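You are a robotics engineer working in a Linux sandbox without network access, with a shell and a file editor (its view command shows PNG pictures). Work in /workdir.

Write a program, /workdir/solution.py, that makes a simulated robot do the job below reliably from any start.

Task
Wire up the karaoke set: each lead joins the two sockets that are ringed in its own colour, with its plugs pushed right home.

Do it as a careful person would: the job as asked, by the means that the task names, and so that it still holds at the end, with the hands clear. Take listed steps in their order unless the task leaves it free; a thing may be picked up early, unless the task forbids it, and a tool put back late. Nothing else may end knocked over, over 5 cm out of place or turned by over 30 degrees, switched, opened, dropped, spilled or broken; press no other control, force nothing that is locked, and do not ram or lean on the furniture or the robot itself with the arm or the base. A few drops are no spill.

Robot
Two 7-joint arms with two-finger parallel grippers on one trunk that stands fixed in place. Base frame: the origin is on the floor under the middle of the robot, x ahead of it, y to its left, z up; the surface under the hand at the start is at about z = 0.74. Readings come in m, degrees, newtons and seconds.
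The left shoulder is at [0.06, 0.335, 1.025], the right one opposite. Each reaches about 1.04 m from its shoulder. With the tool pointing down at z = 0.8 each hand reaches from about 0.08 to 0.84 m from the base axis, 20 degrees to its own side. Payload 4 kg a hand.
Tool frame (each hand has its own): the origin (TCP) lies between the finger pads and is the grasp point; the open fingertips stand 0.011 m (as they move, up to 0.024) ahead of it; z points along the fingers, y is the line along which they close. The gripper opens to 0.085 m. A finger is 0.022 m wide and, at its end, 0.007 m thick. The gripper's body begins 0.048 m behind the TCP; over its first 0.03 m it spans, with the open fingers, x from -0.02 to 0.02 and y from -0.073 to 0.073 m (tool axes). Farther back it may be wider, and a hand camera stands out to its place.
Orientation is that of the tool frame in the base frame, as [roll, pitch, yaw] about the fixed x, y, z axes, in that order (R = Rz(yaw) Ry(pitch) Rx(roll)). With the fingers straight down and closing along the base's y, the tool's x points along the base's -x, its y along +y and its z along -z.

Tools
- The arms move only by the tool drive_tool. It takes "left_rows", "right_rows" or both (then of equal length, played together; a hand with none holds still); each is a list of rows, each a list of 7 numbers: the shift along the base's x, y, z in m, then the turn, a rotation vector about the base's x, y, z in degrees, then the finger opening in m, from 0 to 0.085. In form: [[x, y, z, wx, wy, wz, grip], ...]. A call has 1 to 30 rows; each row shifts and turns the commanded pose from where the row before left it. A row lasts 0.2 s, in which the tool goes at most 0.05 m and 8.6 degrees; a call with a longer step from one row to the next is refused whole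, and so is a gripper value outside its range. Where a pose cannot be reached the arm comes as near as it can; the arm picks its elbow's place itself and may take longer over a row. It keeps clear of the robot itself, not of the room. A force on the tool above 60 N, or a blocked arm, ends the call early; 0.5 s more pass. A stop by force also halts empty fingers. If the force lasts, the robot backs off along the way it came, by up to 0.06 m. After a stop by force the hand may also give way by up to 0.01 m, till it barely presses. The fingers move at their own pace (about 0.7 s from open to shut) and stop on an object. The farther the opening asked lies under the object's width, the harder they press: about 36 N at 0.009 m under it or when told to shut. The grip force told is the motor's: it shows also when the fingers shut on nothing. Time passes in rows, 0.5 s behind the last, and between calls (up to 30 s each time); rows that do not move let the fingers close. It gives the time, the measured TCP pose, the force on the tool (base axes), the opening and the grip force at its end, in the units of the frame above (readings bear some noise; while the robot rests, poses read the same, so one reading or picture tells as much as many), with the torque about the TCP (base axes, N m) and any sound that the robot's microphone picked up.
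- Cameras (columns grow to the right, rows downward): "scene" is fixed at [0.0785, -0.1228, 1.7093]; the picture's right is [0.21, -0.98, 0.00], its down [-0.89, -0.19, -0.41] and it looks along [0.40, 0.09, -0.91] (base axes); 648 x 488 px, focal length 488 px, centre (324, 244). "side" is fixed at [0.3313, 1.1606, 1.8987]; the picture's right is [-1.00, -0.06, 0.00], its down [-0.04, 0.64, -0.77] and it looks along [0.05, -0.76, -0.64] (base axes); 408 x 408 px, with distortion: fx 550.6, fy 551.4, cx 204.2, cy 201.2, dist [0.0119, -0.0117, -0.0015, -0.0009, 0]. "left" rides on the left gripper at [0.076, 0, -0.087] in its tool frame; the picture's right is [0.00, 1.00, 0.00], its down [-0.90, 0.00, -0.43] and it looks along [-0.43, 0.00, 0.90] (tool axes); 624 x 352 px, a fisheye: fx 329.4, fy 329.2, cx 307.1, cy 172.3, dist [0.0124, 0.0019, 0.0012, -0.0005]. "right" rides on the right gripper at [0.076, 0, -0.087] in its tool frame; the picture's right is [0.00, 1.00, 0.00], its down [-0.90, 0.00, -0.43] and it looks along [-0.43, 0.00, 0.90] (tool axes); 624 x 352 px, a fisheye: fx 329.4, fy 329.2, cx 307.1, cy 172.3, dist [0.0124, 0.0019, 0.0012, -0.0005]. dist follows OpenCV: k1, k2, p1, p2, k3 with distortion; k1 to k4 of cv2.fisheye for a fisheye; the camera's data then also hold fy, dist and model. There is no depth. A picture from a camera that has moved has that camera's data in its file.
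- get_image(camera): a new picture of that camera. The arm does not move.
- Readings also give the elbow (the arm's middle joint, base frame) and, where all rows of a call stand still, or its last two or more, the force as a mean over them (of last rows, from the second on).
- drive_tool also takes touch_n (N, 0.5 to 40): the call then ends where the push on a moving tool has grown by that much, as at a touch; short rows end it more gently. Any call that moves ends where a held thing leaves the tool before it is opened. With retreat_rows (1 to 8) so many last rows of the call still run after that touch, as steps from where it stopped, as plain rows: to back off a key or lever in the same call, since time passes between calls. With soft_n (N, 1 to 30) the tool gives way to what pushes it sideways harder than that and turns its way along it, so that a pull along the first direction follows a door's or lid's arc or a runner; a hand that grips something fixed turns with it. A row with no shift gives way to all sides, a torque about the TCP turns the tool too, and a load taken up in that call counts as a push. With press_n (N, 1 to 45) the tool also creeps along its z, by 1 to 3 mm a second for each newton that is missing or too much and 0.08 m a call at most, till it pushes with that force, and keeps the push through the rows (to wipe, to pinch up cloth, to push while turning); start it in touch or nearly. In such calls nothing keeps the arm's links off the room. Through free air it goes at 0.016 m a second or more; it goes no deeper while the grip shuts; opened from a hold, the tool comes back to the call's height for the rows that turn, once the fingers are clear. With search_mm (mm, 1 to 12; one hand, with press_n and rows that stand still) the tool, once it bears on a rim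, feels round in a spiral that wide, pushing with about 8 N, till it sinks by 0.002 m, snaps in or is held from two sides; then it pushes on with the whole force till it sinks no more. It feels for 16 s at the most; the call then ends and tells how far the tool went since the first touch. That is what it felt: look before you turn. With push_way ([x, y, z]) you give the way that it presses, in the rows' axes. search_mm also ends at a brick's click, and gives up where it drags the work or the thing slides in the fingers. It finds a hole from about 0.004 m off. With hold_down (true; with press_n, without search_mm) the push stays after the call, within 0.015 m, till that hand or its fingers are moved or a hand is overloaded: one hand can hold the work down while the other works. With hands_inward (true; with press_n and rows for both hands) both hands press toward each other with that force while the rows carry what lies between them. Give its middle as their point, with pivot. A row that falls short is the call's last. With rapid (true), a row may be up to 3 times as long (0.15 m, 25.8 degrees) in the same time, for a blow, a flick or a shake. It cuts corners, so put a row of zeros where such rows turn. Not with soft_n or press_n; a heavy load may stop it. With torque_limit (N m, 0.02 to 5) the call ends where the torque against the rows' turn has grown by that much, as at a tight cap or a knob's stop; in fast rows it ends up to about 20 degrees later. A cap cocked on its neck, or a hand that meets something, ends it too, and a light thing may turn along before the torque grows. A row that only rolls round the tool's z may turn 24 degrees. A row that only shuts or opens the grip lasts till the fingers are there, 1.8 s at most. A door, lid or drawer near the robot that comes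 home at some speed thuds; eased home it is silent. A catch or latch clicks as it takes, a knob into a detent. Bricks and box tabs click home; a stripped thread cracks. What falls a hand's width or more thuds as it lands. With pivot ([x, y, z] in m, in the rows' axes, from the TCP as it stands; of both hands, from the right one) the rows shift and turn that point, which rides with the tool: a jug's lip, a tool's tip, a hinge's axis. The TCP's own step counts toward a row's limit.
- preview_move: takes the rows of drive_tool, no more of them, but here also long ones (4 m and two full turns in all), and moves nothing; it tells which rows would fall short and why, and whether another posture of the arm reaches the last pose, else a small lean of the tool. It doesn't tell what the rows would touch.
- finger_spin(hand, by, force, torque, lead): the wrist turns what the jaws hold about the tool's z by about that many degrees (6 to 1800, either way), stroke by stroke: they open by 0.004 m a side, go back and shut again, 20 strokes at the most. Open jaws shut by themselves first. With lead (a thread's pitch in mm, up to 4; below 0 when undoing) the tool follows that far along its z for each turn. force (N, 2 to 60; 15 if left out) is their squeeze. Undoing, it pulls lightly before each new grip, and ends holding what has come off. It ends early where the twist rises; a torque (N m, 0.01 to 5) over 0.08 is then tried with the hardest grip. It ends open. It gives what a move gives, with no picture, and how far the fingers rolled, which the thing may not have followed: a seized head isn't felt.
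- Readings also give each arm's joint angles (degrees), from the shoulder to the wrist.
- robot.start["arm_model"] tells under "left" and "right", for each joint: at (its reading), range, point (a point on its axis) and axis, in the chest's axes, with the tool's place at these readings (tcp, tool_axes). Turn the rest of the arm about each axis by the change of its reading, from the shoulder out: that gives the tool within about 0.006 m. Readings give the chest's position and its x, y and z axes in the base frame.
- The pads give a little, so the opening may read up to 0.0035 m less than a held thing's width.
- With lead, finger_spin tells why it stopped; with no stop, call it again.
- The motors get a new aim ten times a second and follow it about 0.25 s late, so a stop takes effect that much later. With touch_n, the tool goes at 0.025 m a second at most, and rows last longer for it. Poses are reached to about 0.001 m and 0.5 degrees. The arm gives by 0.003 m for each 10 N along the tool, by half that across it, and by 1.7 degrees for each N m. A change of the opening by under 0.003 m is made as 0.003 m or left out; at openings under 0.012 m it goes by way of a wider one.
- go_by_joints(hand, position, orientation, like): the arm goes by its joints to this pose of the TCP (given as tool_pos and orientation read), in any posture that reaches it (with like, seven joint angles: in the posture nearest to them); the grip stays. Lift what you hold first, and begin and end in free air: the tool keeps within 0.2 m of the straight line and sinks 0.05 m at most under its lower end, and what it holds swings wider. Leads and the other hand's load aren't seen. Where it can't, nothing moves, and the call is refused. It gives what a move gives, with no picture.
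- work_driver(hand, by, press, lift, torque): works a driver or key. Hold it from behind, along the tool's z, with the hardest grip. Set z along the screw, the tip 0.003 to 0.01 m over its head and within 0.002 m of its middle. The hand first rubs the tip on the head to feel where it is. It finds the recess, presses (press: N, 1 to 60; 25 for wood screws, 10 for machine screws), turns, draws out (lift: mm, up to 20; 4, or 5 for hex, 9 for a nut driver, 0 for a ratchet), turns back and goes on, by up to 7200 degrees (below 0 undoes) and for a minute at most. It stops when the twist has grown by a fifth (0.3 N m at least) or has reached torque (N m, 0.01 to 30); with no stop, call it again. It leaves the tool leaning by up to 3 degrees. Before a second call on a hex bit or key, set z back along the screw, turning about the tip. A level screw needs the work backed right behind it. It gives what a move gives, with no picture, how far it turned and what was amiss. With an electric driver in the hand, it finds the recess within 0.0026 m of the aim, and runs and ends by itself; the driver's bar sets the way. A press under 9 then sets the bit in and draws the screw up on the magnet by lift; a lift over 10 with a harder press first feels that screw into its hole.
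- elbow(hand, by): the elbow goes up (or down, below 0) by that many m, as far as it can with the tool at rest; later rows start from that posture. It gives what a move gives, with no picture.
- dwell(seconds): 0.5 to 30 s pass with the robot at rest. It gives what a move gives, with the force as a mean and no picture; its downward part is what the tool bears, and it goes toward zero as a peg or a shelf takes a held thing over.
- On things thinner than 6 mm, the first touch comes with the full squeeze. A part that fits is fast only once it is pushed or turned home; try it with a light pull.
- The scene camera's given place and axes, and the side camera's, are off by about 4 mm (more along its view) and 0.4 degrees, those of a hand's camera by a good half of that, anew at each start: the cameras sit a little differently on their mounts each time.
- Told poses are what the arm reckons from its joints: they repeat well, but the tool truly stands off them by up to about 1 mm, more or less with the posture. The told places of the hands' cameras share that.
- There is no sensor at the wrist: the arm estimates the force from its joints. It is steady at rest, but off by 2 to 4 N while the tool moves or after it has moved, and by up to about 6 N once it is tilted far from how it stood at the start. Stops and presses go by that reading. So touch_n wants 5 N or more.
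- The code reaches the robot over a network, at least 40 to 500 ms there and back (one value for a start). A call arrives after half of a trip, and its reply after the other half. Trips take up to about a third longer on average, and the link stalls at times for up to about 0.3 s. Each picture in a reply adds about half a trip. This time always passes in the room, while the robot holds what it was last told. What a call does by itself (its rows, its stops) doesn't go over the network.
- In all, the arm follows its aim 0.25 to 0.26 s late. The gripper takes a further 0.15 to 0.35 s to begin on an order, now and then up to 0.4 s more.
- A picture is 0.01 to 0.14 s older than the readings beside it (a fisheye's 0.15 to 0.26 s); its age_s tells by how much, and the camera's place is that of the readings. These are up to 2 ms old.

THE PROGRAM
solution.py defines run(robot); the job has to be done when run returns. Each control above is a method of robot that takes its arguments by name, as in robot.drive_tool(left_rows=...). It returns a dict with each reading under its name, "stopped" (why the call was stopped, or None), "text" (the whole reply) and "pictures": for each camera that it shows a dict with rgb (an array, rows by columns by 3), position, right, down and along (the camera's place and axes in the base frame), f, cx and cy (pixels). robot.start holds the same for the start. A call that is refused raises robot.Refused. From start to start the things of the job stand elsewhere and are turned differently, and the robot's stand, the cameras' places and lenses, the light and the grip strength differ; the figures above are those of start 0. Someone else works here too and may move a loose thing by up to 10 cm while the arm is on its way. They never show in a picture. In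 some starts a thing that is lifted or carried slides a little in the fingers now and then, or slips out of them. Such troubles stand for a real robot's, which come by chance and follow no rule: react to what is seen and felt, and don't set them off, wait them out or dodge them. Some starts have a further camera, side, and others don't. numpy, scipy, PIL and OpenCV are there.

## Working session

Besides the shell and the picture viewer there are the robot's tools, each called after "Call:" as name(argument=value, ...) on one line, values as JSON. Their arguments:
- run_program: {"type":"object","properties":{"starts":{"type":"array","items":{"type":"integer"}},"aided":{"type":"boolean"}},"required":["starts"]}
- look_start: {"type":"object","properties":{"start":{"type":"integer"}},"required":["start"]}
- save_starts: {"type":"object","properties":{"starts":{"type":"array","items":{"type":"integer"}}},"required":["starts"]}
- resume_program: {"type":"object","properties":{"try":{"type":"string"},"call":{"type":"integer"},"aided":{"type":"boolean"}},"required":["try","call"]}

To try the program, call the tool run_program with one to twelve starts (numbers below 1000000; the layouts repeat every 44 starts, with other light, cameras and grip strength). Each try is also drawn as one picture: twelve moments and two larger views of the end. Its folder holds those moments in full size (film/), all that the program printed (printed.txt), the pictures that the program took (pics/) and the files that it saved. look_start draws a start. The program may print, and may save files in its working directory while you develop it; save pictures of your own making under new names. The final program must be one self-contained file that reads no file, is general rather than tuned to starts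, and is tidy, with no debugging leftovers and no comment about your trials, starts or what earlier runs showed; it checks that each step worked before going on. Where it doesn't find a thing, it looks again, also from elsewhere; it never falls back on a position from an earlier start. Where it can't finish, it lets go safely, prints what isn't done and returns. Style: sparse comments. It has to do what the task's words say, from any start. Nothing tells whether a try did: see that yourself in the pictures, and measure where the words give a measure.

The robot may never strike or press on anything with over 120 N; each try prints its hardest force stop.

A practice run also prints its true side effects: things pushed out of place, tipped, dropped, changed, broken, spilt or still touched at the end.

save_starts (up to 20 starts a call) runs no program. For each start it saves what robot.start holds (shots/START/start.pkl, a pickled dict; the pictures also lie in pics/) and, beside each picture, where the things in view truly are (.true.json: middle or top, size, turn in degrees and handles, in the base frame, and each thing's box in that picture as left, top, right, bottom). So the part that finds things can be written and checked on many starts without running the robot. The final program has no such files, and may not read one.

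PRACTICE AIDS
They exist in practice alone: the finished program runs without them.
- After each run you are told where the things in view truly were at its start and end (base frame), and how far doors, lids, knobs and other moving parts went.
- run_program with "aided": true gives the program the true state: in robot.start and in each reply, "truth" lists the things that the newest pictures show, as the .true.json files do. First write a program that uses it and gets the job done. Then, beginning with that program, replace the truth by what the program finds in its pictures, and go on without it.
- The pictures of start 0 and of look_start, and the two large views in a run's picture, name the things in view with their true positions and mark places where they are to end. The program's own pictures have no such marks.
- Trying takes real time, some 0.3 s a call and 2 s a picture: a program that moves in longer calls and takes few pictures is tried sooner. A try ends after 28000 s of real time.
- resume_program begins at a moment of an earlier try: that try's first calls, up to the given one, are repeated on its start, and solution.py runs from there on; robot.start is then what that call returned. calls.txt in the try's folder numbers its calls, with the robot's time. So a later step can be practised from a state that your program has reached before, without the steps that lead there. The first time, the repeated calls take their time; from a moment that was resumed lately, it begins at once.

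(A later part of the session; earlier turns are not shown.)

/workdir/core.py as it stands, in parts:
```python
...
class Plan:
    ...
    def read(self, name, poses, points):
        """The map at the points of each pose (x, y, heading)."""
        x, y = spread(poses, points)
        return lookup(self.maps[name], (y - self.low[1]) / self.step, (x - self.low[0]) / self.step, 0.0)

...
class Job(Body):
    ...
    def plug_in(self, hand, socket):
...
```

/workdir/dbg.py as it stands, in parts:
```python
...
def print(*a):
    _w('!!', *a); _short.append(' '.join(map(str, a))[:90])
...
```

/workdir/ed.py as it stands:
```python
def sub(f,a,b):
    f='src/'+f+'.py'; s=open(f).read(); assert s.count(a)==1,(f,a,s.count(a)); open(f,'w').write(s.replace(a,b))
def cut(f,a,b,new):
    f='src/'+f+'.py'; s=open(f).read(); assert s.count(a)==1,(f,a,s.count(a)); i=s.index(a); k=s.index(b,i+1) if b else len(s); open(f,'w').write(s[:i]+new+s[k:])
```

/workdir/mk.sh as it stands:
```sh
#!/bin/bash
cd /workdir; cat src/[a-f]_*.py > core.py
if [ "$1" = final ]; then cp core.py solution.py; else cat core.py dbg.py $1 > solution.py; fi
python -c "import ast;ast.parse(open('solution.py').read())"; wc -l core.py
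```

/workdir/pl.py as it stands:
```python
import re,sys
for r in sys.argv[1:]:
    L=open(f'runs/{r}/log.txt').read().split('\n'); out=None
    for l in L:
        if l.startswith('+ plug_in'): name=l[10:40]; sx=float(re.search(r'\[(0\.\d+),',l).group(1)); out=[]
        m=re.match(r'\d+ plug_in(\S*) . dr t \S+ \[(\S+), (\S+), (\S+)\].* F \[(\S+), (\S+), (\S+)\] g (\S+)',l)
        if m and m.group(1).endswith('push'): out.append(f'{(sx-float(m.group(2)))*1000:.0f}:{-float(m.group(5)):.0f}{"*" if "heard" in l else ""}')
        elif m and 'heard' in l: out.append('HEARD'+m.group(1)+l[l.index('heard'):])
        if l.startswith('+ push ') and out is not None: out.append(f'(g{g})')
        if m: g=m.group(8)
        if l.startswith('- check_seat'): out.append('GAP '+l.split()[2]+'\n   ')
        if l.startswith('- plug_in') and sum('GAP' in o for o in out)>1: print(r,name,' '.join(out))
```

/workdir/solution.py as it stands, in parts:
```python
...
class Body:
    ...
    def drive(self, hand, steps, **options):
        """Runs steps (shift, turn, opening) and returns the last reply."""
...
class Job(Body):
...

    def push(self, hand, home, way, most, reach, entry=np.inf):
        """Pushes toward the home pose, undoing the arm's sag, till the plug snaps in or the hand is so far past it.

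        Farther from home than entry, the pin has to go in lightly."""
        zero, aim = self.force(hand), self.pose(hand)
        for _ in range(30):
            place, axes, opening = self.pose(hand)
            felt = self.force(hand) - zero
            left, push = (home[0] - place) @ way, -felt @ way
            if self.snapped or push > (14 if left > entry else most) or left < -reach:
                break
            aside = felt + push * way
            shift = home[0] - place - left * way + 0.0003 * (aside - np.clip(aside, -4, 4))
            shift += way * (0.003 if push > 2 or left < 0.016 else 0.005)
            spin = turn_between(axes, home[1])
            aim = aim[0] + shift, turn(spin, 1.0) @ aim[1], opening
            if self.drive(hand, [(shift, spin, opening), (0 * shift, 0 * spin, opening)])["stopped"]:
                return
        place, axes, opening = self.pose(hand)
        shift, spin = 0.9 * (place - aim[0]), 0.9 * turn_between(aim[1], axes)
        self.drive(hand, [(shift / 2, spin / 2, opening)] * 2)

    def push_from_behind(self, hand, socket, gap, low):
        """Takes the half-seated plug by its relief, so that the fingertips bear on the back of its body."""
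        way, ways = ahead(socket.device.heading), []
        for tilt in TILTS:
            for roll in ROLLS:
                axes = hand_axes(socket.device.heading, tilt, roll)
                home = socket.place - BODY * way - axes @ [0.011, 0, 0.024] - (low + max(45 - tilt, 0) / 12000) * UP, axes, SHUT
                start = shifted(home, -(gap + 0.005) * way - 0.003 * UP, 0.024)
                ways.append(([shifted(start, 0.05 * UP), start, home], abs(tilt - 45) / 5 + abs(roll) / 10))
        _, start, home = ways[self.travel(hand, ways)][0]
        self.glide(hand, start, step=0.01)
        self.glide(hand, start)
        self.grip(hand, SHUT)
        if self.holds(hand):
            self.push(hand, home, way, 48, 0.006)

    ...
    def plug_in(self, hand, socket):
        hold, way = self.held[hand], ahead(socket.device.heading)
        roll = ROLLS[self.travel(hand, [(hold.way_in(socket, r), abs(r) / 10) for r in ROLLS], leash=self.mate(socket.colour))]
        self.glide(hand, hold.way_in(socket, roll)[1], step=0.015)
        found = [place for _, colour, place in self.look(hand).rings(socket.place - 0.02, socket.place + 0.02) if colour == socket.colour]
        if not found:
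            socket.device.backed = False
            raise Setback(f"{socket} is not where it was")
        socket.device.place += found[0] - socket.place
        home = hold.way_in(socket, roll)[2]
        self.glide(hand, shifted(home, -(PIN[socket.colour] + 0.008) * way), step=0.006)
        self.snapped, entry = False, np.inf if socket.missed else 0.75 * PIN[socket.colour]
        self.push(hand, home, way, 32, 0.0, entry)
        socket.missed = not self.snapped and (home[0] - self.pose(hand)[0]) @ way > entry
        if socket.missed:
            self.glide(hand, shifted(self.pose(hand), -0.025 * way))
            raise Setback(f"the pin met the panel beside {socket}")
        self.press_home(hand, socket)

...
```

```bash
cd /workdir && python pl.py 024_start62 024_start67 024_start71 024_start70; n=$(grep -n "F \[-5[0-9]" runs/024_start62/log.txt | head -1 | cut -d: -f1); sed -n "$((n-16)),$((n+2))p" runs/024_start62/log.txt | cut -c1-170;  n=$(grep -n "F \[-4[0-9]" runs/024_start67/log.txt | head -1 | cut -d: -f1); sed -n "$((n-8)),$((n+2))p" runs/024_start67/log.txt | cut -c1-190
```

```text
024_start62 [right <red@speaker [0.7137, - (g0.0127) 39:-0 37:1 35:5 34:9 33:11 33:13 32:18 32:22 30:22 28:23 28:26 27:52 27:6 GAP 0.0055
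    (g0.0072) 62:4 62:9 62:13 60:13* 60:2 GAP 0.0019
   
024_start67 [left <yellow@player [0.6607,  (g0.0127) 41:2 38:4 37:7 36:9 35:12 34:16 33:20 32:22 29:24 27:24 27:5 GAP 0.0044
    (g0.006) 61:7 61:11 61:15 61:19 61:23 61:28 60:31 58:32 56:34 55:37 55:40 54:43 49:38* 50:5 GAP 0.0004
   
024_start71 [right <red@speaker [0.6626, - (g0.0128) 41:2 38:1 35:2 34:8 33:12 32:15 31:17 30:21 27:23 27:6 GAP 0.0026
    (g0.0076) 58:4 58:10 58:15 56:18* 56:1 GAP 0.0004
   
024_start71 [right <red@player [0.6611, -0 (g0.0128) 40:-1 36:1 34:1 32:4 31:5 29:10 29:14 26:15 26:21 26:4 GAP 0.0016
    (g0.0072) 57:5 57:9 56:14 55:16* 55:5 GAP 0.0000
   
024_start71 [right <white@player [0.6634,  (g0.0128) 40:1 37:1 34:2 33:4 32:7 31:11 30:14 30:18 30:22 29:25 27:26 27:30 27:35 27:38 27:1 GAP 0.0047
    (g0.0072) 62:5 62:10 62:13 61:16 58:16* 58:4 GAP 0.0017
   
024_start71 [right <white@speaker [0.6642, (g0.0128) 41:1 38:-0 35:2 33:3 32:6 31:12 31:16 30:20 29:22 29:25 29:31 29:36 29:4 GAP 0.0043
    (g0.0068) 62:5 62:8 62:12 62:18 62:21 62:27 61:28 58:26 58:27* 58:5 GAP 0.0017
   
024_start70 [right <blue@microphone [0.660 (g0.0148) 61:-2 56:-2 52:-2 47:-1 43:2 39:2 38:4 37:7 36:11 35:14 32:12 28:10 28:0 GAP -0.0002
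    (g0.0068) 60:1 60:4 60:10 60:15 57:15* 57:-2 GAP -0.0012
   
024_start70 [right <blue@speaker [0.6609,  (g0.0148) 64:-1 59:-1 54:-1 49:-2 45:2 42:2 40:4 39:6 38:9 37:13 33:11 31:10 31:0 GAP 0.0010
    (g0.0068) 61:1 61:7 61:12 61:15 59:16* 59:-0 GAP -0.0006
   
024_start70 [right <red@player [0.6596, -0 (g0.0128) 41:-2 39:-2 36:-2 34:-1 32:3 31:6 30:10 29:12 29:1 GAP 0.0032
    (g0.0068) 60:2 60:7 60:10 56:10* 56:-1 GAP -0.0003
   
024_start70 [left <white@player [0.6606, 0 (g0.0128) 40:-0 37:-2 34:0 33:3 32:8 31:11 30:14 29:18 26:16 26:0 GAP 0.0039
    (g0.006) 61:1 61:6 61:12 59:14* 59:2 GAP 0.0011
   
174 plug_in r dr t 372.5 [0.657, -0.2412, 0.8357] [179.7, -44.9, 0.0] F [-0.6, 0.1, 0.8] g 0.0127 34.9   
175 plug_in r dr t 374.0 [0.6549, -0.2429, 0.8009] [179.7, -44.9, -0.1] F [-1.2, 0.6, 1.4] g 0.0127 34.6   
176 plug_in PIC 34 right
177 plug_in r dr t 376.1 [0.669, -0.2438, 0.8015] [-179.6, -45.0, -0.1] F [-0.2, -0.1, 1.1] g 0.0127 34.3   
+ push [right [_ _ 0.0000] _ 32 0.0000 0.0075]
178 plug_in>push r dr t 377.3 [0.6744, -0.2441, 0.801] [179.7, -45.0, -0.1] F [0.2, 0.1, 1.0] g 0.0127 34.9   
179 plug_in>push r dr t 378.6 [0.6768, -0.2444, 0.8011] [-179.6, -45.0, -0.2] F [-1.2, 0.1, 2.2] g 0.0127 34.4   
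180 plug_in>push r dr t 379.9 [0.6785, -0.2442, 0.8012] [179.5, -44.8, 0.4] F [-4.7, -1.0, 2.7] g 0.0127 35.1   
181 plug_in>push r dr t 381.2 [0.6794, -0.244, 0.8009] [-179.9, -44.9, -0.5] F [-9.1, -1.1, 4.1] g 0.0127 34.6   
182 plug_in>push r dr t 382.5 [0.6806, -0.2441, 0.8005] [179.9, -44.9, 0.1] F [-11.0, -0.7, 4.9] g 0.0127 34.8   
183 plug_in>push r dr t 383.8 [0.6811, -0.2441, 0.7997] [179.9, -44.5, 0.1] F [-13.3, -1.7, 4.6] g 0.0127 34.5   
184 plug_in>push r dr t 385.1 [0.6813, -0.2442, 0.7992] [-179.7, -44.7, -0.2] F [-18.3, -2.3, 4.1] g 0.0127 34.2   
185 plug_in>push r dr t 386.3 [0.6816, -0.2441, 0.7992] [-180.0, -44.3, 0.0] F [-21.9, -2.1, 3.3] g 0.0127 35.4   
186 plug_in>push r dr t 387.6 [0.6838, -0.244, 0.7999] [179.7, -44.7, 0.2] F [-22.4, -1.9, 1.2] g 0.0127 35.1   
187 plug_in>push r dr t 388.9 [0.686, -0.2439, 0.8] [-179.9, -45.3, -0.2] F [-22.6, -3.0, -0.1] g 0.0127 34.8   
188 plug_in>push r dr t 390.2 [0.6861, -0.2437, 0.8004] [179.9, -44.7, 0.1] F [-25.8, -1.4, -2.6] g 0.0127 34.8   
189 plug_in>push r dr t 391.6 [0.6862, -0.2436, 0.8004] [-179.6, -44.6, -0.3] F [-51.7, -6.5, 25.5] g 0.0127 34.8   
190 plug_in>push r dr t 392.9 [0.6862, -0.2434, 0.8005] [179.9, -44.5, 0.1] F [-5.9, 0.2, 1.4] g 0.0127 35.2   
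- push False [] cpu 0.0  
324 plug_in>push_from_behind>push l dr t 529.2 [0.5994, 0.0573, 0.7902] [-179.7, -44.9, 0.3] F [-15.4, 1.2, -4.7] g 0.006 30.9   
325 plug_in>push_from_behind>push l dr t 530.2 [0.5994, 0.0571, 0.7904] [180.0, -44.6, 0.6] F [-19.4, 1.3, -4.4] g 0.006 30.9   
326 plug_in>push_from_behind>push l dr t 531.1 [0.5995, 0.0569, 0.7905] [179.7, -44.9, 0.7] F [-23.2, 2.3, -3.4] g 0.006 30.8   
327 plug_in>push_from_behind>push l dr t 532.1 [0.5997, 0.0564, 0.7907] [179.6, -44.7, 0.6] F [-28.5, 2.2, -3.3] g 0.006 31.4   
328 plug_in>push_from_behind>push l dr t 533.0 [0.6007, 0.0562, 0.7908] [-179.8, -45.0, 0.2] F [-31.4, -0.5, -3.3] g 0.006 31.1   
329 plug_in>push_from_behind>push l dr t 534.0 [0.6025, 0.0578, 0.7909] [-179.7, -44.9, 0.2] F [-32.1, -0.8, -3.5] g 0.0065 30.9   
330 plug_in>push_from_behind>push l dr t 535.0 [0.605, 0.0579, 0.7904] [179.9, -44.7, 0.8] F [-33.6, -0.2, -4.4] g 0.0067 31.6   
331 plug_in>push_from_behind>push l dr t 535.9 [0.6057, 0.058, 0.7903] [-180.0, -44.7, 0.5] F [-37.2, 1.2, -3.7] g 0.0067 32.5   
332 plug_in>push_from_behind>push l dr t 536.9 [0.606, 0.0575, 0.79] [-179.9, -45.1, 0.7] F [-40.4, 1.1, -3.5] g 0.0067 32.0   
333 plug_in>push_from_behind>push l dr t 537.8 [0.6063, 0.0571, 0.7905] [180.0, -44.3, 0.4] F [-43.2, 2.3, -2.8] g 0.0067 32.5   
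334 plug_in>push_from_behind>push l dr t 538.8 [0.6112, 0.0573, 0.7889] [179.8, -44.9, 0.6] F [-37.7, 0.2, -5.1] g 0.0067 32.4   ['heard: snap']
```

```bash
cd /workdir && cat > pm2.py <<'E'
import re,sys,glob,numpy as np
S=[]
for r in sorted(glob.glob('runs/02[134]*')):
    L=open(f'{r}/log.txt').read().split('\n')
    for l in L:
        if l.startswith('+ plug_in'): name=re.search(r'<(\w)',l).group(1); cur=[]; st=0
        m=re.match(r'\d+ plug_in(\S*) . dr t \S+ \[(\S+), (\S+), (\S+)\] \[(\S+), (\S+), (\S+)\].* F \[(\S+), (\S+), (\S+)\] g (\S+)',l)
        if l.startswith('+ push '):
            st+=1
            if st==1: z=float(last.group(8)); x0=float(last.group(2))
        if m: last=m
        if m and m.group(1)=='>push': cur.append(((38 if name=='b' else 18)-1000*(float(m.group(2))-x0),z-float(m.group(8)),'heard' in l))
        if l.startswith('- plug_in') and cur: S.append((r[5:],name,cur))
print(len(S))
for rule in ('l<0','l<f/20','l<f/10','l<f/10-0.5','l<(f-15)/4','l<(f-18)/2.5'):
    cut=0; peak=[]
    for r,n,c in S:
        k=next((k for k,(l,f,h) in enumerate(c) if eval(rule) or l<0 or h),len(c)-1)
        snap=next((k for k,(l,f,h) in enumerate(c) if h),None)
        cut+= snap is not None and snap>k and not (snap==len(c)-1 and k==snap-1)
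        if n!='b': peak.append(max(f for l,f,h in c[:k+1]))
    print(rule,cut,np.sort(peak)[-8:].round())
for r,n,c in S:
    if max(f for l,f,h in c)>31: print(r,n,' '.join(f'{l:.1f}:{f:.0f}{"*"*h}' for l,f,h in c[-7:]))
E
python pm2.py
```

```text
224
l<0 7 [26. 27. 28. 35. 35. 35. 40. 52.]
l<f/20 18 [26. 26. 26. 26. 27. 28. 35. 40.]
l<f/10 52 [24. 25. 26. 26. 26. 26. 28. 30.]
l<f/10-0.5 30 [25. 26. 26. 26. 26. 27. 28. 35.]
l<(f-15)/4 20 [25. 25. 26. 26. 26. 26. 28. 30.]
l<(f-18)/2.5 17 [25. 25. 26. 26. 26. 26. 26. 30.]
021_start11 r 3.7:17 2.8:21 2.9:24 2.7:30 3.1:32 2.8:35 2.7:5
023_start20 r 2.2:7 0.7:9 0.2:13 -0.4:16 -1.3:18 -4.1:32* -4.1:0
023_start20 y 4.8:12 4.5:16 4.0:20 3.7:22 1.2:23 -2.2:40 -2.1:4
023_start25 b 7.5:19 7.1:24 2.3:18 -0.4:22 -0.4:22 -0.5:35 -0.5:4
024_start62 r 5.7:18 5.4:22 3.2:22 1.0:22 0.9:26 0.8:52 0.8:6
024_start71 w 3.0:20 2.6:22 0.9:23 0.9:27 0.8:32 0.9:35 0.9:-2
024_start71 w 3.0:15 2.3:19 1.2:21 1.1:24 1.1:31 1.1:35 1.1:4
```

```bash
cd /workdir && cp -r src src_024 && python - <<'E'
from ed import *
cut('f_job','    def push(self, hand, home','        zero, aim =','''    def push(self, hand, home, way, enough):
        """Pushes toward the home pose, undoing the arm's sag, till the plug snaps in or enough(way left, force)."""
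''')
sub('f_job','if self.snapped or push > (14 if left > entry else most) or left < -reach:','if self.snapped or enough(left, push):')
sub('f_job','self.drive(hand, [(shift / 2, spin / 2, opening)] * 2)','self.drive(hand, [(shift / 3, spin / 3, opening)] * 3)')
sub('f_job','self.push(hand, home, way, 48, 0.006)','self.push(hand, home, way, lambda left, push: left < -0.006 or push > 48)')
sub('f_job','''        self.push(hand, home, way, 32, 0.0, entry)
''','''        # The pin has to enter lightly, and the fingers must not slide along the plug onto the panel.
        self.push(hand, home, way, lambda left, push: left < 0 or push > (14 if left > entry else min(32, 18 + 2500 * left)))
''')
E
./mk.sh final && python - <<'E'
import ast,re,collections
s=open('/workdir/solution.py').read(); t=ast.parse(s)
names=collections.Counter(re.findall(r'[A-Za-z_]\w*',s))
for n in ast.walk(t):
    if isinstance(n,(ast.FunctionDef,ast.ClassDef)) and names[n.name]<2: print('unused def',n.name)
    if isinstance(n,ast.FunctionDef):
        st={x.id for x in ast.walk(n) if isinstance(x,ast.Name) and isinstance(x.ctx,ast.Store)}|{a.arg for a in n.args.args}
        ld={x.id for x in ast.walk(n) if isinstance(x,ast.Name) and isinstance(x.ctx,ast.Load)}
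        if st-ld-{'_','self'}: print('unused local',n.name,st-ld-{'_','self'})
st={x.attr for x in ast.walk(t) if isinstance(x,ast.Attribute) and isinstance(x.ctx,ast.Store)}
ld={x.attr for x in ast.walk(t) if isinstance(x,ast.Attribute) and isinstance(x.ctx,ast.Load)}
print('attrs',st-ld)
for n in t.body:
    if isinstance(n,ast.Assign):
        for x in ast.walk(n.targets[0]):
            if isinstance(x,ast.Name) and names[x.id]<2: print('unused const',x.id)
    if isinstance(n,(ast.Import,ast.ImportFrom)):
        for a in n.names:
            if names[a.asname or a.name]<2: print('unused import',a.name)
print(max(map(len,s.split('\n'))), sum(len(l)>140 for l in s.split('\n')))
E
grep -nE "open\(|pickle|truth|import " solution.py; grep -n "#" solution.py | grep -v -- "-----"
```

```text
1331 core.py
unused def run
unused def __str__
attrs set()
158 13
2:import re
3:from itertools import islice
5:import cv2
6:import numpy as np
7:from scipy import ndimage
8:from scipy.sparse.csgraph import dijkstra
9:from scipy.spatial.transform import Rotation
93:# Balls that cover the shut hand, in the tool frame: x, y, z, radius; and their shift as it opens.
102:# Balls along the links: first joint, second joint, share of the way, radius.
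288:# Red and blue against green, in log colours, for each of COLOURS.
1222:        # The pin has to enter lightly, and the fingers must not slide along the plug onto the panel.
```

```bash
cd /workdir && cmp core.py solution.py && md5sum solution.py && sed -n '/    def push(self/,/    def inspect/p' solution.py && tail -5 solution.py
```

```text
73cec88633272d85fb51050df30cf3fc  solution.py
    def push(self, hand, home, way, enough):
        """Pushes toward the home pose, undoing the arm's sag, till the plug snaps in or enough(way left, force)."""
        zero, aim = self.force(hand), self.pose(hand)
        for _ in range(30):
            place, axes, opening = self.pose(hand)
            felt = self.force(hand) - zero
            left, push = (home[0] - place) @ way, -felt @ way
            if self.snapped or enough(left, push):
                break
            aside = felt + push * way
            shift = home[0] - place - left * way + 0.0003 * (aside - np.clip(aside, -4, 4))
            shift += way * (0.003 if push > 2 or left < 0.016 else 0.005)
            spin = turn_between(axes, home[1])
            aim = aim[0] + shift, turn(spin, 1.0) @ aim[1], opening
            if self.drive(hand, [(shift, spin, opening), (0 * shift, 0 * spin, opening)])["stopped"]:
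                return
        place, axes, opening = self.pose(hand)
        shift, spin = 0.9 * (place - aim[0]), 0.9 * turn_between(aim[1], axes)
        self.drive(hand, [(shift / 3, spin / 3, opening)] * 3)

    def push_from_behind(self, hand, socket, gap, low):
        """Takes the half-seated plug by its relief, so that the fingertips bear on the back of its body."""
        way, ways = ahead(socket.device.heading), []
        for tilt in TILTS:
            for roll in ROLLS:
                axes = hand_axes(socket.device.heading, tilt, roll)
                home = socket.place - BODY * way - axes @ [0.011, 0, 0.024] - (low + max(45 - tilt, 0) / 12000) * UP, axes, SHUT
                start = shifted(home, -(gap + 0.005) * way - 0.003 * UP, 0.024)
                ways.append(([shifted(start, 0.05 * UP), start, home], abs(tilt - 45) / 5 + abs(roll) / 10))
        _, start, home = ways[self.travel(hand, ways)][0]
        self.glide(hand, start, step=0.01)
        self.glide(hand, start)
        self.grip(hand, SHUT)
        if self.holds(hand):
            self.push(hand, home, way, lambda left, push: left < -0.006 or push > 48)

    def check_seat(self, hand, socket):
        """Lets go, backs away and measures how far the plug stands out from home; None if it is not in the socket."""
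        way = ahead(socket.device.heading)
        self.grip(hand, AJAR)
        self.line(hand, shifted(self.pose(hand), 0.03 * UP - 0.005 * way), shifted(self.pose(hand), 0.06 * UP - 0.03 * way), step=0.015)
        self.grip(hand, WIDE)
        plan = Plan(self.look(hand), socket.place - [0.16, 0.1, 0], socket.place + [0.02, 0.1, 0], SOCKET_Z, 0.0007)
        return plan.shoulder(socket.colour, socket.place, socket.device.heading)

    def plug_in(self, hand, socket):
        hold, way = self.held[hand], ahead(socket.device.heading)
        roll = ROLLS[self.travel(hand, [(hold.way_in(socket, r), abs(r) / 10) for r in ROLLS], leash=self.mate(socket.colour))]
        self.glide(hand, hold.way_in(socket, roll)[1], step=0.015)
        found = [place for _, colour, place in self.look(hand).rings(socket.place - 0.02, socket.place + 0.02) if colour == socket.colour]
        if not found:
            socket.device.backed = False
            raise Setback(f"{socket} is not where it was")
        socket.device.place += found[0] - socket.place
        home = hold.way_in(socket, roll)[2]
        self.glide(hand, shifted(home, -(PIN[socket.colour] + 0.008) * way), step=0.006)
        self.snapped, entry = False, np.inf if socket.missed else 0.75 * PIN[socket.colour]
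        # The pin has to enter lightly, and the fingers must not slide along the plug onto the panel.
        self.push(hand, home, way, lambda left, push: left < 0 or push > (14 if left > entry else min(32, 18 + 2500 * left)))
        socket.missed = not self.snapped and (home[0] - self.pose(hand)[0]) @ way > entry
        if socket.missed:
            self.glide(hand, shifted(self.pose(hand), -0.025 * way))
            raise Setback(f"the pin met the panel beside {socket}")
        self.press_home(hand, socket)

    def press_home(self, hand, socket):
        """Checks the plug in the socket, and pushes it again as long as it has not snapped in."""
        gap = self.check_seat(hand, socket)
        socket.filled = False
        try:
            for low in (0.0, 0.0015, -0.001, 0.0025):
                if not self.snapped and gap is not None:
                    self.push_from_behind(hand, socket, gap, low)
                    gap = self.check_seat(hand, socket)
        finally:
            socket.home, socket.filled = self.snapped, self.snapped or gap is not None
        if not socket.filled:
            socket.device.backed = False
            raise Setback(f"the plug missed {socket}")

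    def inspect(self):
                print(f"Not done: {socket} " + ("has its plug only part way in." if socket.filled else "is still empty."))


def run(robot):
    Job(robot).work()
```

Call:
run_program(starts=[30,31,32,33,34,35,36,37,38,39])

```text
start 30: the program ran to its end; ended at 781 s after 376 calls; force stops 0; side effects: none; picture: runs/025_start30/film.png
truly, at the start (base frame, m): yellow lead middle [0.578, 0.172, 0.743]; yellow plug middle [0.568, 0.032, 0.746], turned 7.0 degrees; yellow plug middle [0.622, 0.038, 0.746], turned 7.0 degrees; white lead middle [0.376, 0.037, 0.742]; white plug middle [0.404, -0.101, 0.746], turned 23.0 degrees; white plug middle [0.454, -0.079, 0.746], turned 23.0 degrees; red lead middle [0.519, -0.413, 0.743]; red plug middle [0.489, -0.275, 0.746], turned 1.0 degrees; red plug middle [0.541, -0.276, 0.746], turned 4.0 degrees; blue lead middle [0.591, -0.285, 0.743]; blue plug middle [0.506, -0.161, 0.747], turned 25.0 degrees; blue plug middle [0.557, -0.139, 0.747], turned 24.0 degrees; powered speaker middle [0.735, -0.245, 0.865], turned -90.0 degrees; desk microphone middle [0.732, -0.398, 0.876], turned -90.0 degrees; small screen middle [0.723, 0.142, 0.853], turned -90.0 degrees; disc player middle [0.735, -0.05, 0.777], turned -90.0 degrees
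truly, at the end (base frame, m): yellow lead middle [0.52, 0.068, 0.759]; yellow plug middle [0.646, 0.112, 0.782], turned 90.0 degrees; yellow plug middle [0.646, 0.005, 0.782], turned 90.0 degrees; white lead middle [0.525, -0.12, 0.76]; white plug middle [0.647, -0.05, 0.782], turned 90.0 degrees; white plug middle [0.646, -0.193, 0.781], turned 90.0 degrees; red lead middle [0.514, -0.181, 0.756]; red plug middle [0.647, -0.105, 0.781], turned -89.0 degrees; red plug middle [0.646, -0.245, 0.781], turned -90.0 degrees; blue lead middle [0.52, -0.353, 0.76]; blue plug middle [0.657, -0.397, 0.782], turned -90.0 degrees; blue plug middle [0.656, -0.297, 0.782], turned -90.0 degrees; powered speaker middle [0.736, -0.245, 0.865], turned -90.0 degrees; small screen middle [0.736, 0.142, 0.853], turned -90.0 degrees; desk microphone middle [0.736, -0.397, 0.876], turned -90.0 degrees

start 31: the program ran to its end; ended at 711 s after 399 calls; force stops 0; side effects: none; picture: runs/025_start31/film.png
truly, at the start (base frame, m): yellow lead middle [0.604, 0.043, 0.743]; yellow plug middle [0.555, -0.085, 0.746], turned -17.0 degrees; yellow plug middle [0.607, -0.101, 0.746], turned -17.0 degrees; white lead middle [0.404, 0.098, 0.743]; white plug middle [0.434, -0.039, 0.746], turned 24.0 degrees; white plug middle [0.484, -0.017, 0.746], turned 24.0 degrees; red lead middle [0.433, -0.332, 0.743]; red plug middle [0.417, -0.193, 0.746], turned -5.0 degrees; red plug middle [0.472, -0.197, 0.746], turned -5.0 degrees; blue lead middle [0.631, -0.415, 0.743]; blue plug middle [0.57, -0.285, 0.747], turned 26.0 degrees; blue plug middle [0.619, -0.261, 0.747], turned 26.0 degrees; small screen middle [0.735, 0.14, 0.853], turned -90.0 degrees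; disc player middle [0.735, -0.05, 0.777], turned -90.0 degrees; powered speaker middle [0.735, -0.245, 0.865], turned -90.0 degrees; desk microphone middle [0.735, -0.388, 0.876], turned -90.0 degrees
truly, at the end (base frame, m): yellow lead middle [0.521, 0.056, 0.763]; yellow plug middle [0.647, 0.005, 0.782], turned 90.0 degrees; yellow plug middle [0.646, 0.109, 0.782], turned 91.0 degrees; white lead middle [0.513, -0.118, 0.759]; white plug middle [0.647, -0.193, 0.782], turned 91.0 degrees; white plug middle [0.646, -0.05, 0.782], turned 90.0 degrees; red lead middle [0.525, -0.178, 0.758]; red plug middle [0.647, -0.244, 0.781], turned -91.0 degrees; red plug middle [0.647, -0.105, 0.782], turned -89.0 degrees; blue lead middle [0.519, -0.343, 0.758]; blue plug middle [0.656, -0.388, 0.782], turned -90.0 degrees; blue plug middle [0.656, -0.297, 0.782], turned -90.0 degrees; powered speaker middle [0.736, -0.245, 0.865], turned -90.0 degrees; small screen middle [0.735, 0.14, 0.853], turned -90.0 degrees; desk microphone middle [0.736, -0.388, 0.876], turned -90.0 degrees
the fingers came down on something

start 32: the program ran to its end; ended at 824 s after 423 calls; force stops 0; side effects: none; picture: runs/025_start32/film.png
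truly, at the start (base frame, m): yellow lead middle [0.585, 0.27, 0.743]; yellow plug middle [0.514, 0.156, 0.746], turned -32.0 degrees; yellow plug middle [0.561, 0.127, 0.746], turned -32.0 degrees; white lead middle [0.404, 0.222, 0.743]; white plug middle [0.352, 0.092, 0.746], turned -10.0 degrees; white plug middle [0.406, 0.082, 0.746], turned -10.0 degrees; red lead middle [0.446, -0.242, 0.743]; red plug middle [0.343, -0.144, 0.746], turned 35.0 degrees; red plug middle [0.39, -0.115, 0.746], turned 36.0 degrees; blue lead middle [0.473, -0.142, 0.744]; blue plug middle [0.426, 0.001, 0.747], turned 10.0 degrees; blue plug middle [0.481, 0.009, 0.747], turned 7.0 degrees; powered speaker middle [0.685, -0.195, 0.865], turned -90.0 degrees; desk microphone middle [0.665, -0.381, 0.876], turned -126.0 degrees; small screen middle [0.685, 0.19, 0.853], turned -90.0 degrees; disc player middle [0.685, 0.0, 0.777], turned -90.0 degrees
truly, at the end (base frame, m): yellow lead middle [0.585, 0.27, 0.743]; yellow plug middle [0.514, 0.156, 0.746], turned -32.0 degrees; yellow plug middle [0.561, 0.127, 0.746], turned -32.0 degrees; white lead middle [0.404, 0.223, 0.743]; white plug middle [0.352, 0.092, 0.746], turned -10.0 degrees; white plug middle [0.404, 0.084, 0.746], turned -13.0 degrees; red lead middle [0.47, -0.186, 0.745]; red plug middle [0.342, -0.148, 0.746], turned 68.0 degrees; red plug middle [0.343, -0.132, 0.747], turned 57.0 degrees; blue lead middle [0.499, -0.258, 0.751]; blue plug middle [0.458, -0.238, 0.748], turned 164.0 degrees; blue plug middle [0.618, -0.35, 0.782], turned -128.0 degrees; powered speaker middle [0.685, -0.195, 0.865], turned -90.0 degrees; small screen middle [0.685, 0.19, 0.853], turned -90.0 degrees
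the left arm finds no free way
the microphone is not to be found
the left arm finds no free way
the left arm finds no free way
the plug missed the blue socket of the microphone
the blue socket of the microphone is not where it was
the blue socket of the microphone is not where it was
the blue socket of the microphone is not where it was
the blue socket of the microphone is not where it was
the blue socket of the microphone is not where it was
the blue socket of the microphone is not where it was
the blue socket of the microphone is not where it was
the blue socket of the microphone is not where it was
the blue socket of the microphone is not where it was
the blue socket of the microphone is not where it was
Not done: the yellow socket of the screen is still empty.
Not done: the yellow socket of the player is still empty.
Not done: the white socket of the player is still empty.
Not done: the red socket of the player is still empty.
Not done: the white socket of the speaker is still empty.
Not done: the red socket of the speaker is still empty.
Not done: the blue socket of the speaker is still empty.
Not done: the blue socket of the microphone is still empty.

start 33: the program ran to its end; ended at 619 s after 346 calls; force stops 0; side effects: none; picture: runs/025_start33/film.png
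truly, at the start (base frame, m): yellow lead middle [0.655, 0.139, 0.743]; yellow plug middle [0.607, 0.018, 0.746], turned -26.0 degrees; yellow plug middle [0.657, -0.006, 0.746], turned -26.0 degrees; white lead middle [0.431, 0.045, 0.743]; white plug middle [0.444, -0.095, 0.746], turned 17.0 degrees; white plug middle [0.497, -0.079, 0.746], turned 17.0 degrees; red lead middle [0.511, -0.325, 0.744]; red plug middle [0.47, -0.18, 0.746], turned 8.0 degrees; red plug middle [0.52, -0.2, 0.747], turned 15.0 degrees; blue lead middle [0.562, -0.292, 0.743]; blue plug middle [0.59, -0.146, 0.747], turned -17.0 degrees; blue plug middle [0.636, -0.161, 0.747], turned -19.0 degrees; powered speaker middle [0.766, -0.248, 0.865], turned -90.0 degrees; small screen middle [0.77, 0.161, 0.853], turned -81.0 degrees; desk microphone middle [0.746, -0.391, 0.876], turned -90.0 degrees
truly, at the end (base frame, m): yellow lead middle [0.575, 0.086, 0.757]; yellow plug middle [0.697, 0.133, 0.781], turned 90.0 degrees; yellow plug middle [0.696, 0.006, 0.781], turned 89.0 degrees; white lead middle [0.575, -0.119, 0.761]; white plug middle [0.696, -0.049, 0.782], turned 91.0 degrees; white plug middle [0.697, -0.195, 0.783], turned 88.0 degrees; red lead middle [0.575, -0.181, 0.758]; red plug middle [0.696, -0.247, 0.782], turned -91.0 degrees; red plug middle [0.696, -0.104, 0.782], turned -89.0 degrees; blue lead middle [0.561, -0.347, 0.759]; blue plug middle [0.706, -0.299, 0.782], turned -90.0 degrees; blue plug middle [0.707, -0.391, 0.782], turned -90.0 degrees; powered speaker middle [0.786, -0.247, 0.865], turned -90.0 degrees; desk microphone middle [0.786, -0.391, 0.876], turned -90.0 degrees

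start 34: the program ran to its end; ended at 535 s after 316 calls; force stops 0; side effects: none; picture: runs/025_start34/film.png
truly, at the start (base frame, m): yellow lead middle [0.618, 0.153, 0.743]; yellow plug middle [0.533, 0.041, 0.747], turned -26.0 degrees; yellow plug middle [0.583, 0.016, 0.746], turned -26.0 degrees; white lead middle [0.496, 0.048, 0.743]; white plug middle [0.544, -0.075, 0.746], turned 20.0 degrees; white plug middle [0.596, -0.056, 0.746], turned 20.0 degrees; red lead middle [0.502, -0.264, 0.743]; red plug middle [0.436, -0.139, 0.746], turned 17.0 degrees; red plug middle [0.489, -0.125, 0.746], turned 17.0 degrees; blue lead middle [0.574, -0.377, 0.744]; blue plug middle [0.571, -0.229, 0.747], turned -5.0 degrees; blue plug middle [0.622, -0.233, 0.747], turned -9.0 degrees; powered speaker middle [0.785, -0.245, 0.865], turned -90.0 degrees; small screen middle [0.772, 0.142, 0.853], turned -91.0 degrees
truly, at the end (base frame, m): yellow lead middle [0.562, 0.066, 0.758]; yellow plug middle [0.696, 0.006, 0.781], turned 89.0 degrees; yellow plug middle [0.696, 0.111, 0.782], turned 89.0 degrees; white lead middle [0.567, -0.134, 0.759]; white plug middle [0.697, -0.192, 0.782], turned 90.0 degrees; white plug middle [0.696, -0.049, 0.781], turned 90.0 degrees; red lead middle [0.575, -0.179, 0.758]; red plug middle [0.696, -0.244, 0.781], turned -90.0 degrees; red plug middle [0.696, -0.105, 0.781], turned -89.0 degrees; blue lead middle [0.561, -0.344, 0.759]; blue plug middle [0.705, -0.297, 0.782], turned -90.0 degrees; blue plug middle [0.707, -0.386, 0.782], turned -90.0 degrees; powered speaker middle [0.786, -0.245, 0.865], turned -90.0 degrees; desk microphone middle [0.786, -0.386, 0.876], turned -90.0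 degrees

start 35: the program ran to its end; ended at 534 s after 308 calls; force stops 0; side effects: none; picture: runs/025_start35/film.png
truly, at the start (base frame, m): yellow lead middle [0.512, 0.207, 0.743]; yellow plug middle [0.572, 0.081, 0.746], turned 40.0 degrees; yellow plug middle [0.617, 0.113, 0.746], turned 38.0 degrees; white lead middle [0.44, 0.274, 0.743]; white plug middle [0.396, 0.148, 0.746], turned 4.0 degrees; white plug middle [0.455, 0.128, 0.747], turned -10.0 degrees; red lead middle [0.372, -0.132, 0.742]; red plug middle [0.386, 0.008, 0.746], turned -17.0 degrees; red plug middle [0.438, -0.009, 0.746], turned -17.0 degrees; blue lead middle [0.534, -0.326, 0.743]; blue plug middle [0.495, -0.181, 0.747], turned 5.0 degrees; blue plug middle [0.549, -0.176, 0.747], turned 5.0 degrees; powered speaker middle [0.732, -0.196, 0.865], turned -88.0 degrees; desk microphone middle [0.734, -0.347, 0.876], turned -91.0 degrees; small screen middle [0.735, 0.19, 0.853], turned -90.0 degrees; disc player middle [0.735, 0.0, 0.777], turned -90.0 degrees
truly, at the end (base frame, m): yellow lead middle [0.527, 0.083, 0.759]; yellow plug middle [0.647, 0.16, 0.782], turned 90.0 degrees; yellow plug middle [0.646, 0.056, 0.782], turned 89.0 degrees; white lead middle [0.543, -0.031, 0.762]; white plug middle [0.647, 0.001, 0.781], turned 90.0 degrees; white plug middle [0.646, -0.143, 0.781], turned 88.0 degrees; red lead middle [0.525, -0.129, 0.758]; red plug middle [0.647, -0.195, 0.782], turned -91.0 degrees; red plug middle [0.646, -0.055, 0.781], turned -89.0 degrees; blue lead middle [0.512, -0.303, 0.759]; blue plug middle [0.656, -0.247, 0.782], turned -90.0 degrees; blue plug middle [0.656, -0.347, 0.782], turned -90.0 degrees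; powered speaker middle [0.736, -0.195, 0.865], turned -90.0 degrees; small screen middle [0.736, 0.19, 0.853], turned -90.0 degrees; desk microphone middle [0.736, -0.347, 0.876], turned -90.0 degrees

start 36: the program ran to its end; ended at 791 s after 414 calls; force stops 0; side effects: none; picture: runs/025_start36/film.png
truly, at the start (base frame, m): yellow lead middle [0.434, 0.252, 0.744]; yellow plug middle [0.502, 0.118, 0.746], turned 28.0 degrees; yellow plug middle [0.526, 0.165, 0.746], turned 30.0 degrees; white lead middle [0.402, 0.129, 0.743]; white plug middle [0.342, 0.001, 0.746], turned -14.0 degrees; white plug middle [0.397, -0.011, 0.746], turned -13.0 degrees; red lead middle [0.328, -0.246, 0.743]; red plug middle [0.337, -0.106, 0.746], turned -15.0 degrees; red plug middle [0.391, -0.12, 0.746], turned -15.0 degrees; blue lead middle [0.525, -0.236, 0.743]; blue plug middle [0.468, -0.101, 0.747], turned 19.0 degrees; blue plug middle [0.52, -0.083, 0.747], turned 19.0 degrees; small screen middle [0.66, 0.202, 0.853], turned -86.0 degrees; powered speaker middle [0.649, -0.195, 0.865], turned -88.0 degrees; disc player middle [0.685, 0.0, 0.777], turned -90.0 degrees; desk microphone middle [0.675, -0.362, 0.876], turned -107.0 degrees
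truly, at the end (base frame, m): yellow lead middle [0.462, 0.118, 0.758]; yellow plug middle [0.597, 0.055, 0.781], turned 90.0 degrees; yellow plug middle [0.597, 0.171, 0.781], turned 91.0 degrees; white lead middle [0.475, -0.066, 0.759]; white plug middle [0.597, -0.001, 0.782], turned 91.0 degrees; white plug middle [0.597, -0.139, 0.781], turned 90.0 degrees; red lead middle [0.488, -0.158, 0.76]; red plug middle [0.596, -0.056, 0.781], turned -88.0 degrees; red plug middle [0.597, -0.191, 0.782], turned -90.0 degrees; blue lead middle [0.494, -0.35, 0.761]; blue plug middle [0.604, -0.243, 0.782], turned -90.0 degrees; blue plug middle [0.607, -0.376, 0.782], turned -90.0 degrees; powered speaker middle [0.686, -0.191, 0.865], turned -90.0 degrees; small screen middle [0.686, 0.201, 0.853], turned -90.0 degrees; desk microphone middle [0.686, -0.376, 0.876], turned -90.0 degrees
the fingers came down on something
Not done: the blue socket of the speaker has its plug only part way in.

start 37: the program ran to its end; ended at 533 s after 293 calls; force stops 0; side effects: none; picture: runs/025_start37/film.png
truly, at the start (base frame, m): yellow lead middle [0.481, 0.204, 0.743]; yellow plug middle [0.454, 0.066, 0.746], turned 0.0 degrees; yellow plug middle [0.509, 0.066, 0.746], turned 0.0 degrees; white lead middle [0.386, 0.136, 0.743]; white plug middle [0.363, -0.002, 0.746], turned 2.0 degrees; white plug middle [0.418, 0.0, 0.746], turned 2.0 degrees; red lead middle [0.445, -0.334, 0.743]; red plug middle [0.366, -0.218, 0.746], turned 23.0 degrees; red plug middle [0.417, -0.197, 0.746], turned 23.0 degrees; blue lead middle [0.504, -0.223, 0.743]; blue plug middle [0.419, -0.099, 0.747], turned 24.0 degrees; blue plug middle [0.469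, -0.076, 0.747], turned 24.0 degrees; powered speaker middle [0.67, -0.198, 0.865], turned -89.0 degrees; desk microphone middle [0.685, -0.338, 0.876], turned -90.0 degrees; small screen middle [0.674, 0.209, 0.853], turned -83.0 degrees; disc player middle [0.685, 0.0, 0.777], turned -90.0 degrees
truly, at the end (base frame, m): yellow lead middle [0.462, 0.121, 0.759]; yellow plug middle [0.596, 0.055, 0.782], turned 90.0 degrees; yellow plug middle [0.597, 0.18, 0.782], turned 91.0 degrees; white lead middle [0.475, -0.072, 0.761]; white plug middle [0.597, 0.0, 0.782], turned 91.0 degrees; white plug middle [0.596, -0.146, 0.782], turned 90.0 degrees; red lead middle [0.464, -0.124, 0.757]; red plug middle [0.597, -0.055, 0.781], turned -90.0 degrees; red plug middle [0.597, -0.198, 0.781], turned -90.0 degrees; blue lead middle [0.49, -0.279, 0.782]; blue plug middle [0.606, -0.338, 0.782], turned -90.0 degrees; blue plug middle [0.607, -0.25, 0.782], turned -90.0 degrees; powered speaker middle [0.686, -0.198, 0.865], turned -90.0 degrees; small screen middle [0.686, 0.21, 0.853], turned -90.0 degrees; desk microphone middle [0.686, -0.338, 0.876], turned -90.0 degrees

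start 38: the program ran to its end; ended at 652 s after 332 calls; force stops 0; side effects: none; picture: runs/025_start38/film.png
truly, at the start (base frame, m): yellow lead middle [0.671, 0.159, 0.743]; yellow plug middle [0.616, 0.036, 0.746], turned -24.0 degrees; yellow plug middle [0.666, 0.014, 0.746], turned -24.0 degrees; white lead middle [0.439, 0.139, 0.743]; white plug middle [0.443, -0.002, 0.746], turned 13.0 degrees; white plug middle [0.496, 0.011, 0.746], turned 13.0 degrees; red lead middle [0.408, -0.342, 0.74]; red plug middle [0.442, -0.213, 0.747], turned -31.0 degrees; red plug middle [0.49, -0.224, 0.746], turned -24.0 degrees; blue lead middle [0.464, -0.244, 0.743]; blue plug middle [0.523, -0.106, 0.747], turned -33.0 degrees; blue plug middle [0.569, -0.136, 0.747], turned -33.0 degrees; small screen middle [0.785, 0.19, 0.853], turned -90.0 degrees; powered speaker middle [0.785, -0.195, 0.865], turned -90.0 degrees; desk microphone middle [0.769, -0.339, 0.876], turned -90.0 degrees; disc player middle [0.785, 0.0, 0.777], turned -90.0 degrees
truly, at the end (base frame, m): yellow lead middle [0.572, 0.124, 0.76]; yellow plug middle [0.697, 0.16, 0.782], turned 90.0 degrees; yellow plug middle [0.697, 0.055, 0.781], turned 90.0 degrees; white lead middle [0.574, -0.07, 0.761]; white plug middle [0.696, 0.0, 0.781], turned 91.0 degrees; white plug middle [0.697, -0.143, 0.782], turned 90.0 degrees; red lead middle [0.564, -0.122, 0.757]; red plug middle [0.696, -0.055, 0.781], turned -90.0 degrees; red plug middle [0.696, -0.195, 0.781], turned -90.0 degrees; blue lead middle [0.561, -0.288, 0.759]; blue plug middle [0.706, -0.247, 0.782], turned -90.0 degrees; blue plug middle [0.707, -0.338, 0.782], turned -90.0 degrees;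 powered speaker middle [0.786, -0.195, 0.865], turned -90.0 degrees; small screen middle [0.786, 0.19, 0.853], turned -90.0 degrees; desk microphone middle [0.786, -0.338, 0.876], turned -90.0 degrees
a cable lies too near the red plug
a cable lies too near the red plug

start 39: the program ran to its end; ended at 823 s after 430 calls; force stops 0; side effects: none; picture: runs/025_start39/film.png
truly, at the start (base frame, m): yellow lead middle [0.579, 0.2, 0.743]; yellow plug middle [0.514, 0.075, 0.746], turned -16.0 degrees; yellow plug middle [0.566, 0.06, 0.746], turned -16.0 degrees; white lead middle [0.402, 0.194, 0.743]; white plug middle [0.395, 0.054, 0.746], turned 8.0 degrees; white plug middle [0.449, 0.061, 0.746], turned 8.0 degrees; red lead middle [0.396, -0.366, 0.743]; red plug middle [0.427, -0.228, 0.746], turned -25.0 degrees; red plug middle [0.482, -0.255, 0.747], turned -24.0 degrees; blue lead middle [0.491, -0.179, 0.743]; blue plug middle [0.452, -0.034, 0.747], turned 5.0 degrees; blue plug middle [0.507, -0.029, 0.747], turned 5.0 degrees; powered speaker middle [0.735, -0.195, 0.865], turned -90.0 degrees; desk microphone middle [0.733, -0.339, 0.876], turned -92.0 degrees; small screen middle [0.735, 0.19, 0.853], turned -90.0 degrees; disc player middle [0.735, 0.0, 0.777], turned -90.0 degrees
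truly, at the end (base frame, m): yellow lead middle [0.512, 0.112, 0.76]; yellow plug middle [0.647, 0.054, 0.782], turned 92.0 degrees; yellow plug middle [0.646, 0.159, 0.782], turned 90.0 degrees; white lead middle [0.524, -0.069, 0.762]; white plug middle [0.645, 0.0, 0.782], turned 91.0 degrees; white plug middle [0.647, -0.143, 0.783], turned 90.0 degrees; red lead middle [0.514, -0.122, 0.758]; red plug middle [0.647, -0.055, 0.781], turned -90.0 degrees; red plug middle [0.647, -0.195, 0.782], turned -90.0 degrees; blue lead middle [0.512, -0.303, 0.758]; blue plug middle [0.656, -0.247, 0.782], turned -90.0 degrees; blue plug middle [0.656, -0.34, 0.782], turned -90.0 degrees; powered speaker middle [0.736, -0.195, 0.865], turned -90.0 degrees; small screen middle [0.736, 0.19, 0.853], turned -90.0 degrees; desk microphone middle [0.736, -0.34, 0.876], turned -90.0 degrees
a cable lies too near the red plug
a cable lies too near the red plug
a cable lies too near the red plug
a cable lies too near the red plug
```

View /workdir/runs/025_start32/film.png

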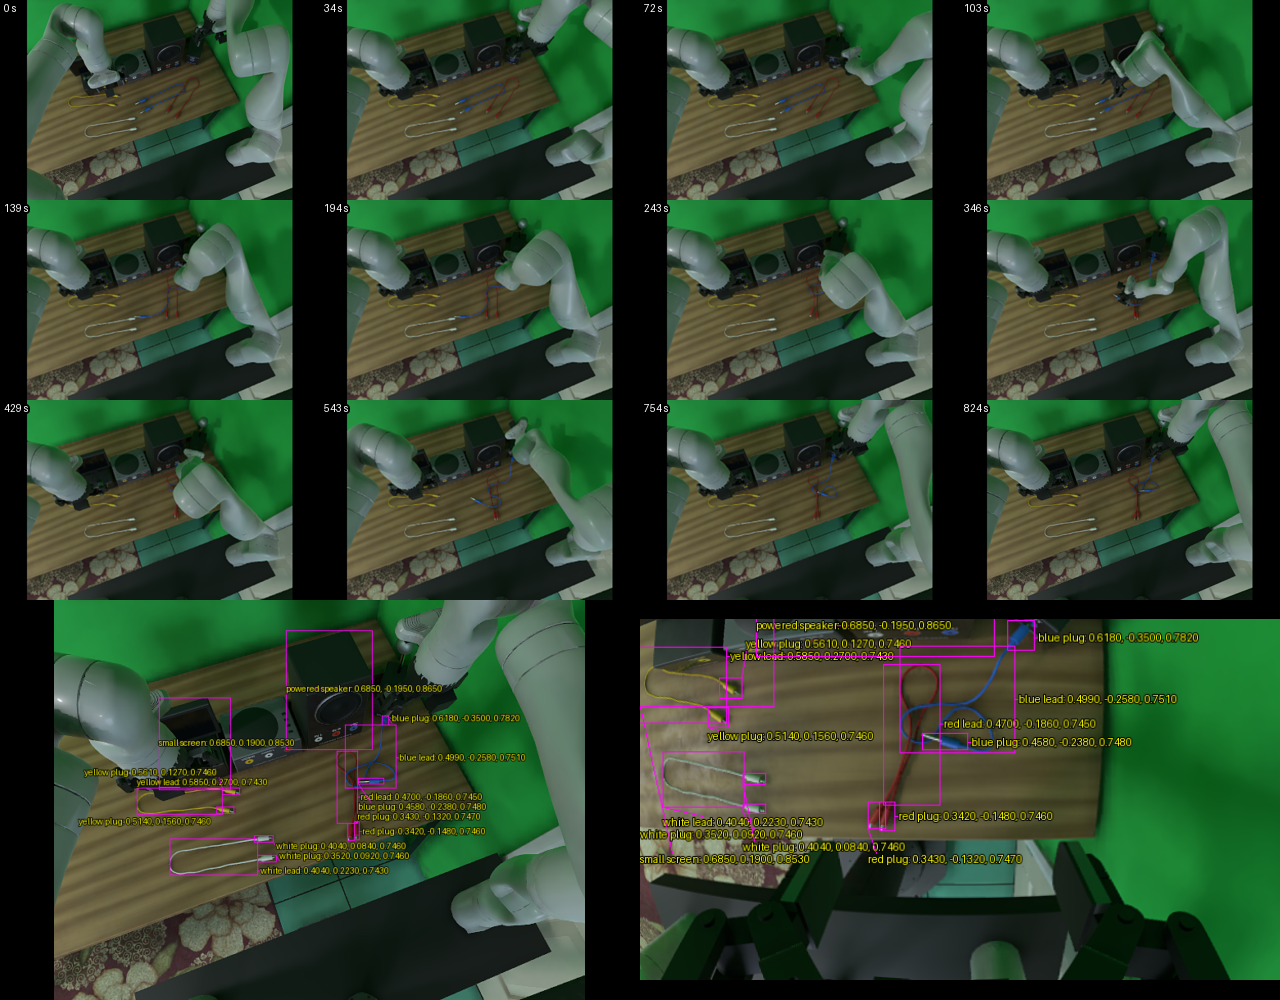

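```bash
cd /workdir && cp -r src src_025 && cp solution.py final_025.py && ./mk.sh && ls runs/025_start36 runs/025_start36/pics | head -30; sed -n 1,5p runs/025_start36/calls.txt
```

```text
1331 core.py
runs/025_start36:
calls.txt
film
film.png
pics
printed.txt
solution.py

runs/025_start36/pics:
000_left.json
000_left.png
000_right.json
000_right.png
000_scene.json
000_scene.png
000_side.json
000_side.png
003_left.json
003_left.png
006_right.json
006_right.png
015_right.json
015_right.png
028_right.json
028_right.png
035_left.json
035_left.png
046_left.json
046_left.png
052_right.json
1 15.1 s go_by_joints
2 15.4 s get_image
3 31.7 s go_by_joints
4 32.0 s get_image
5 39.5 s go_by_joints
```

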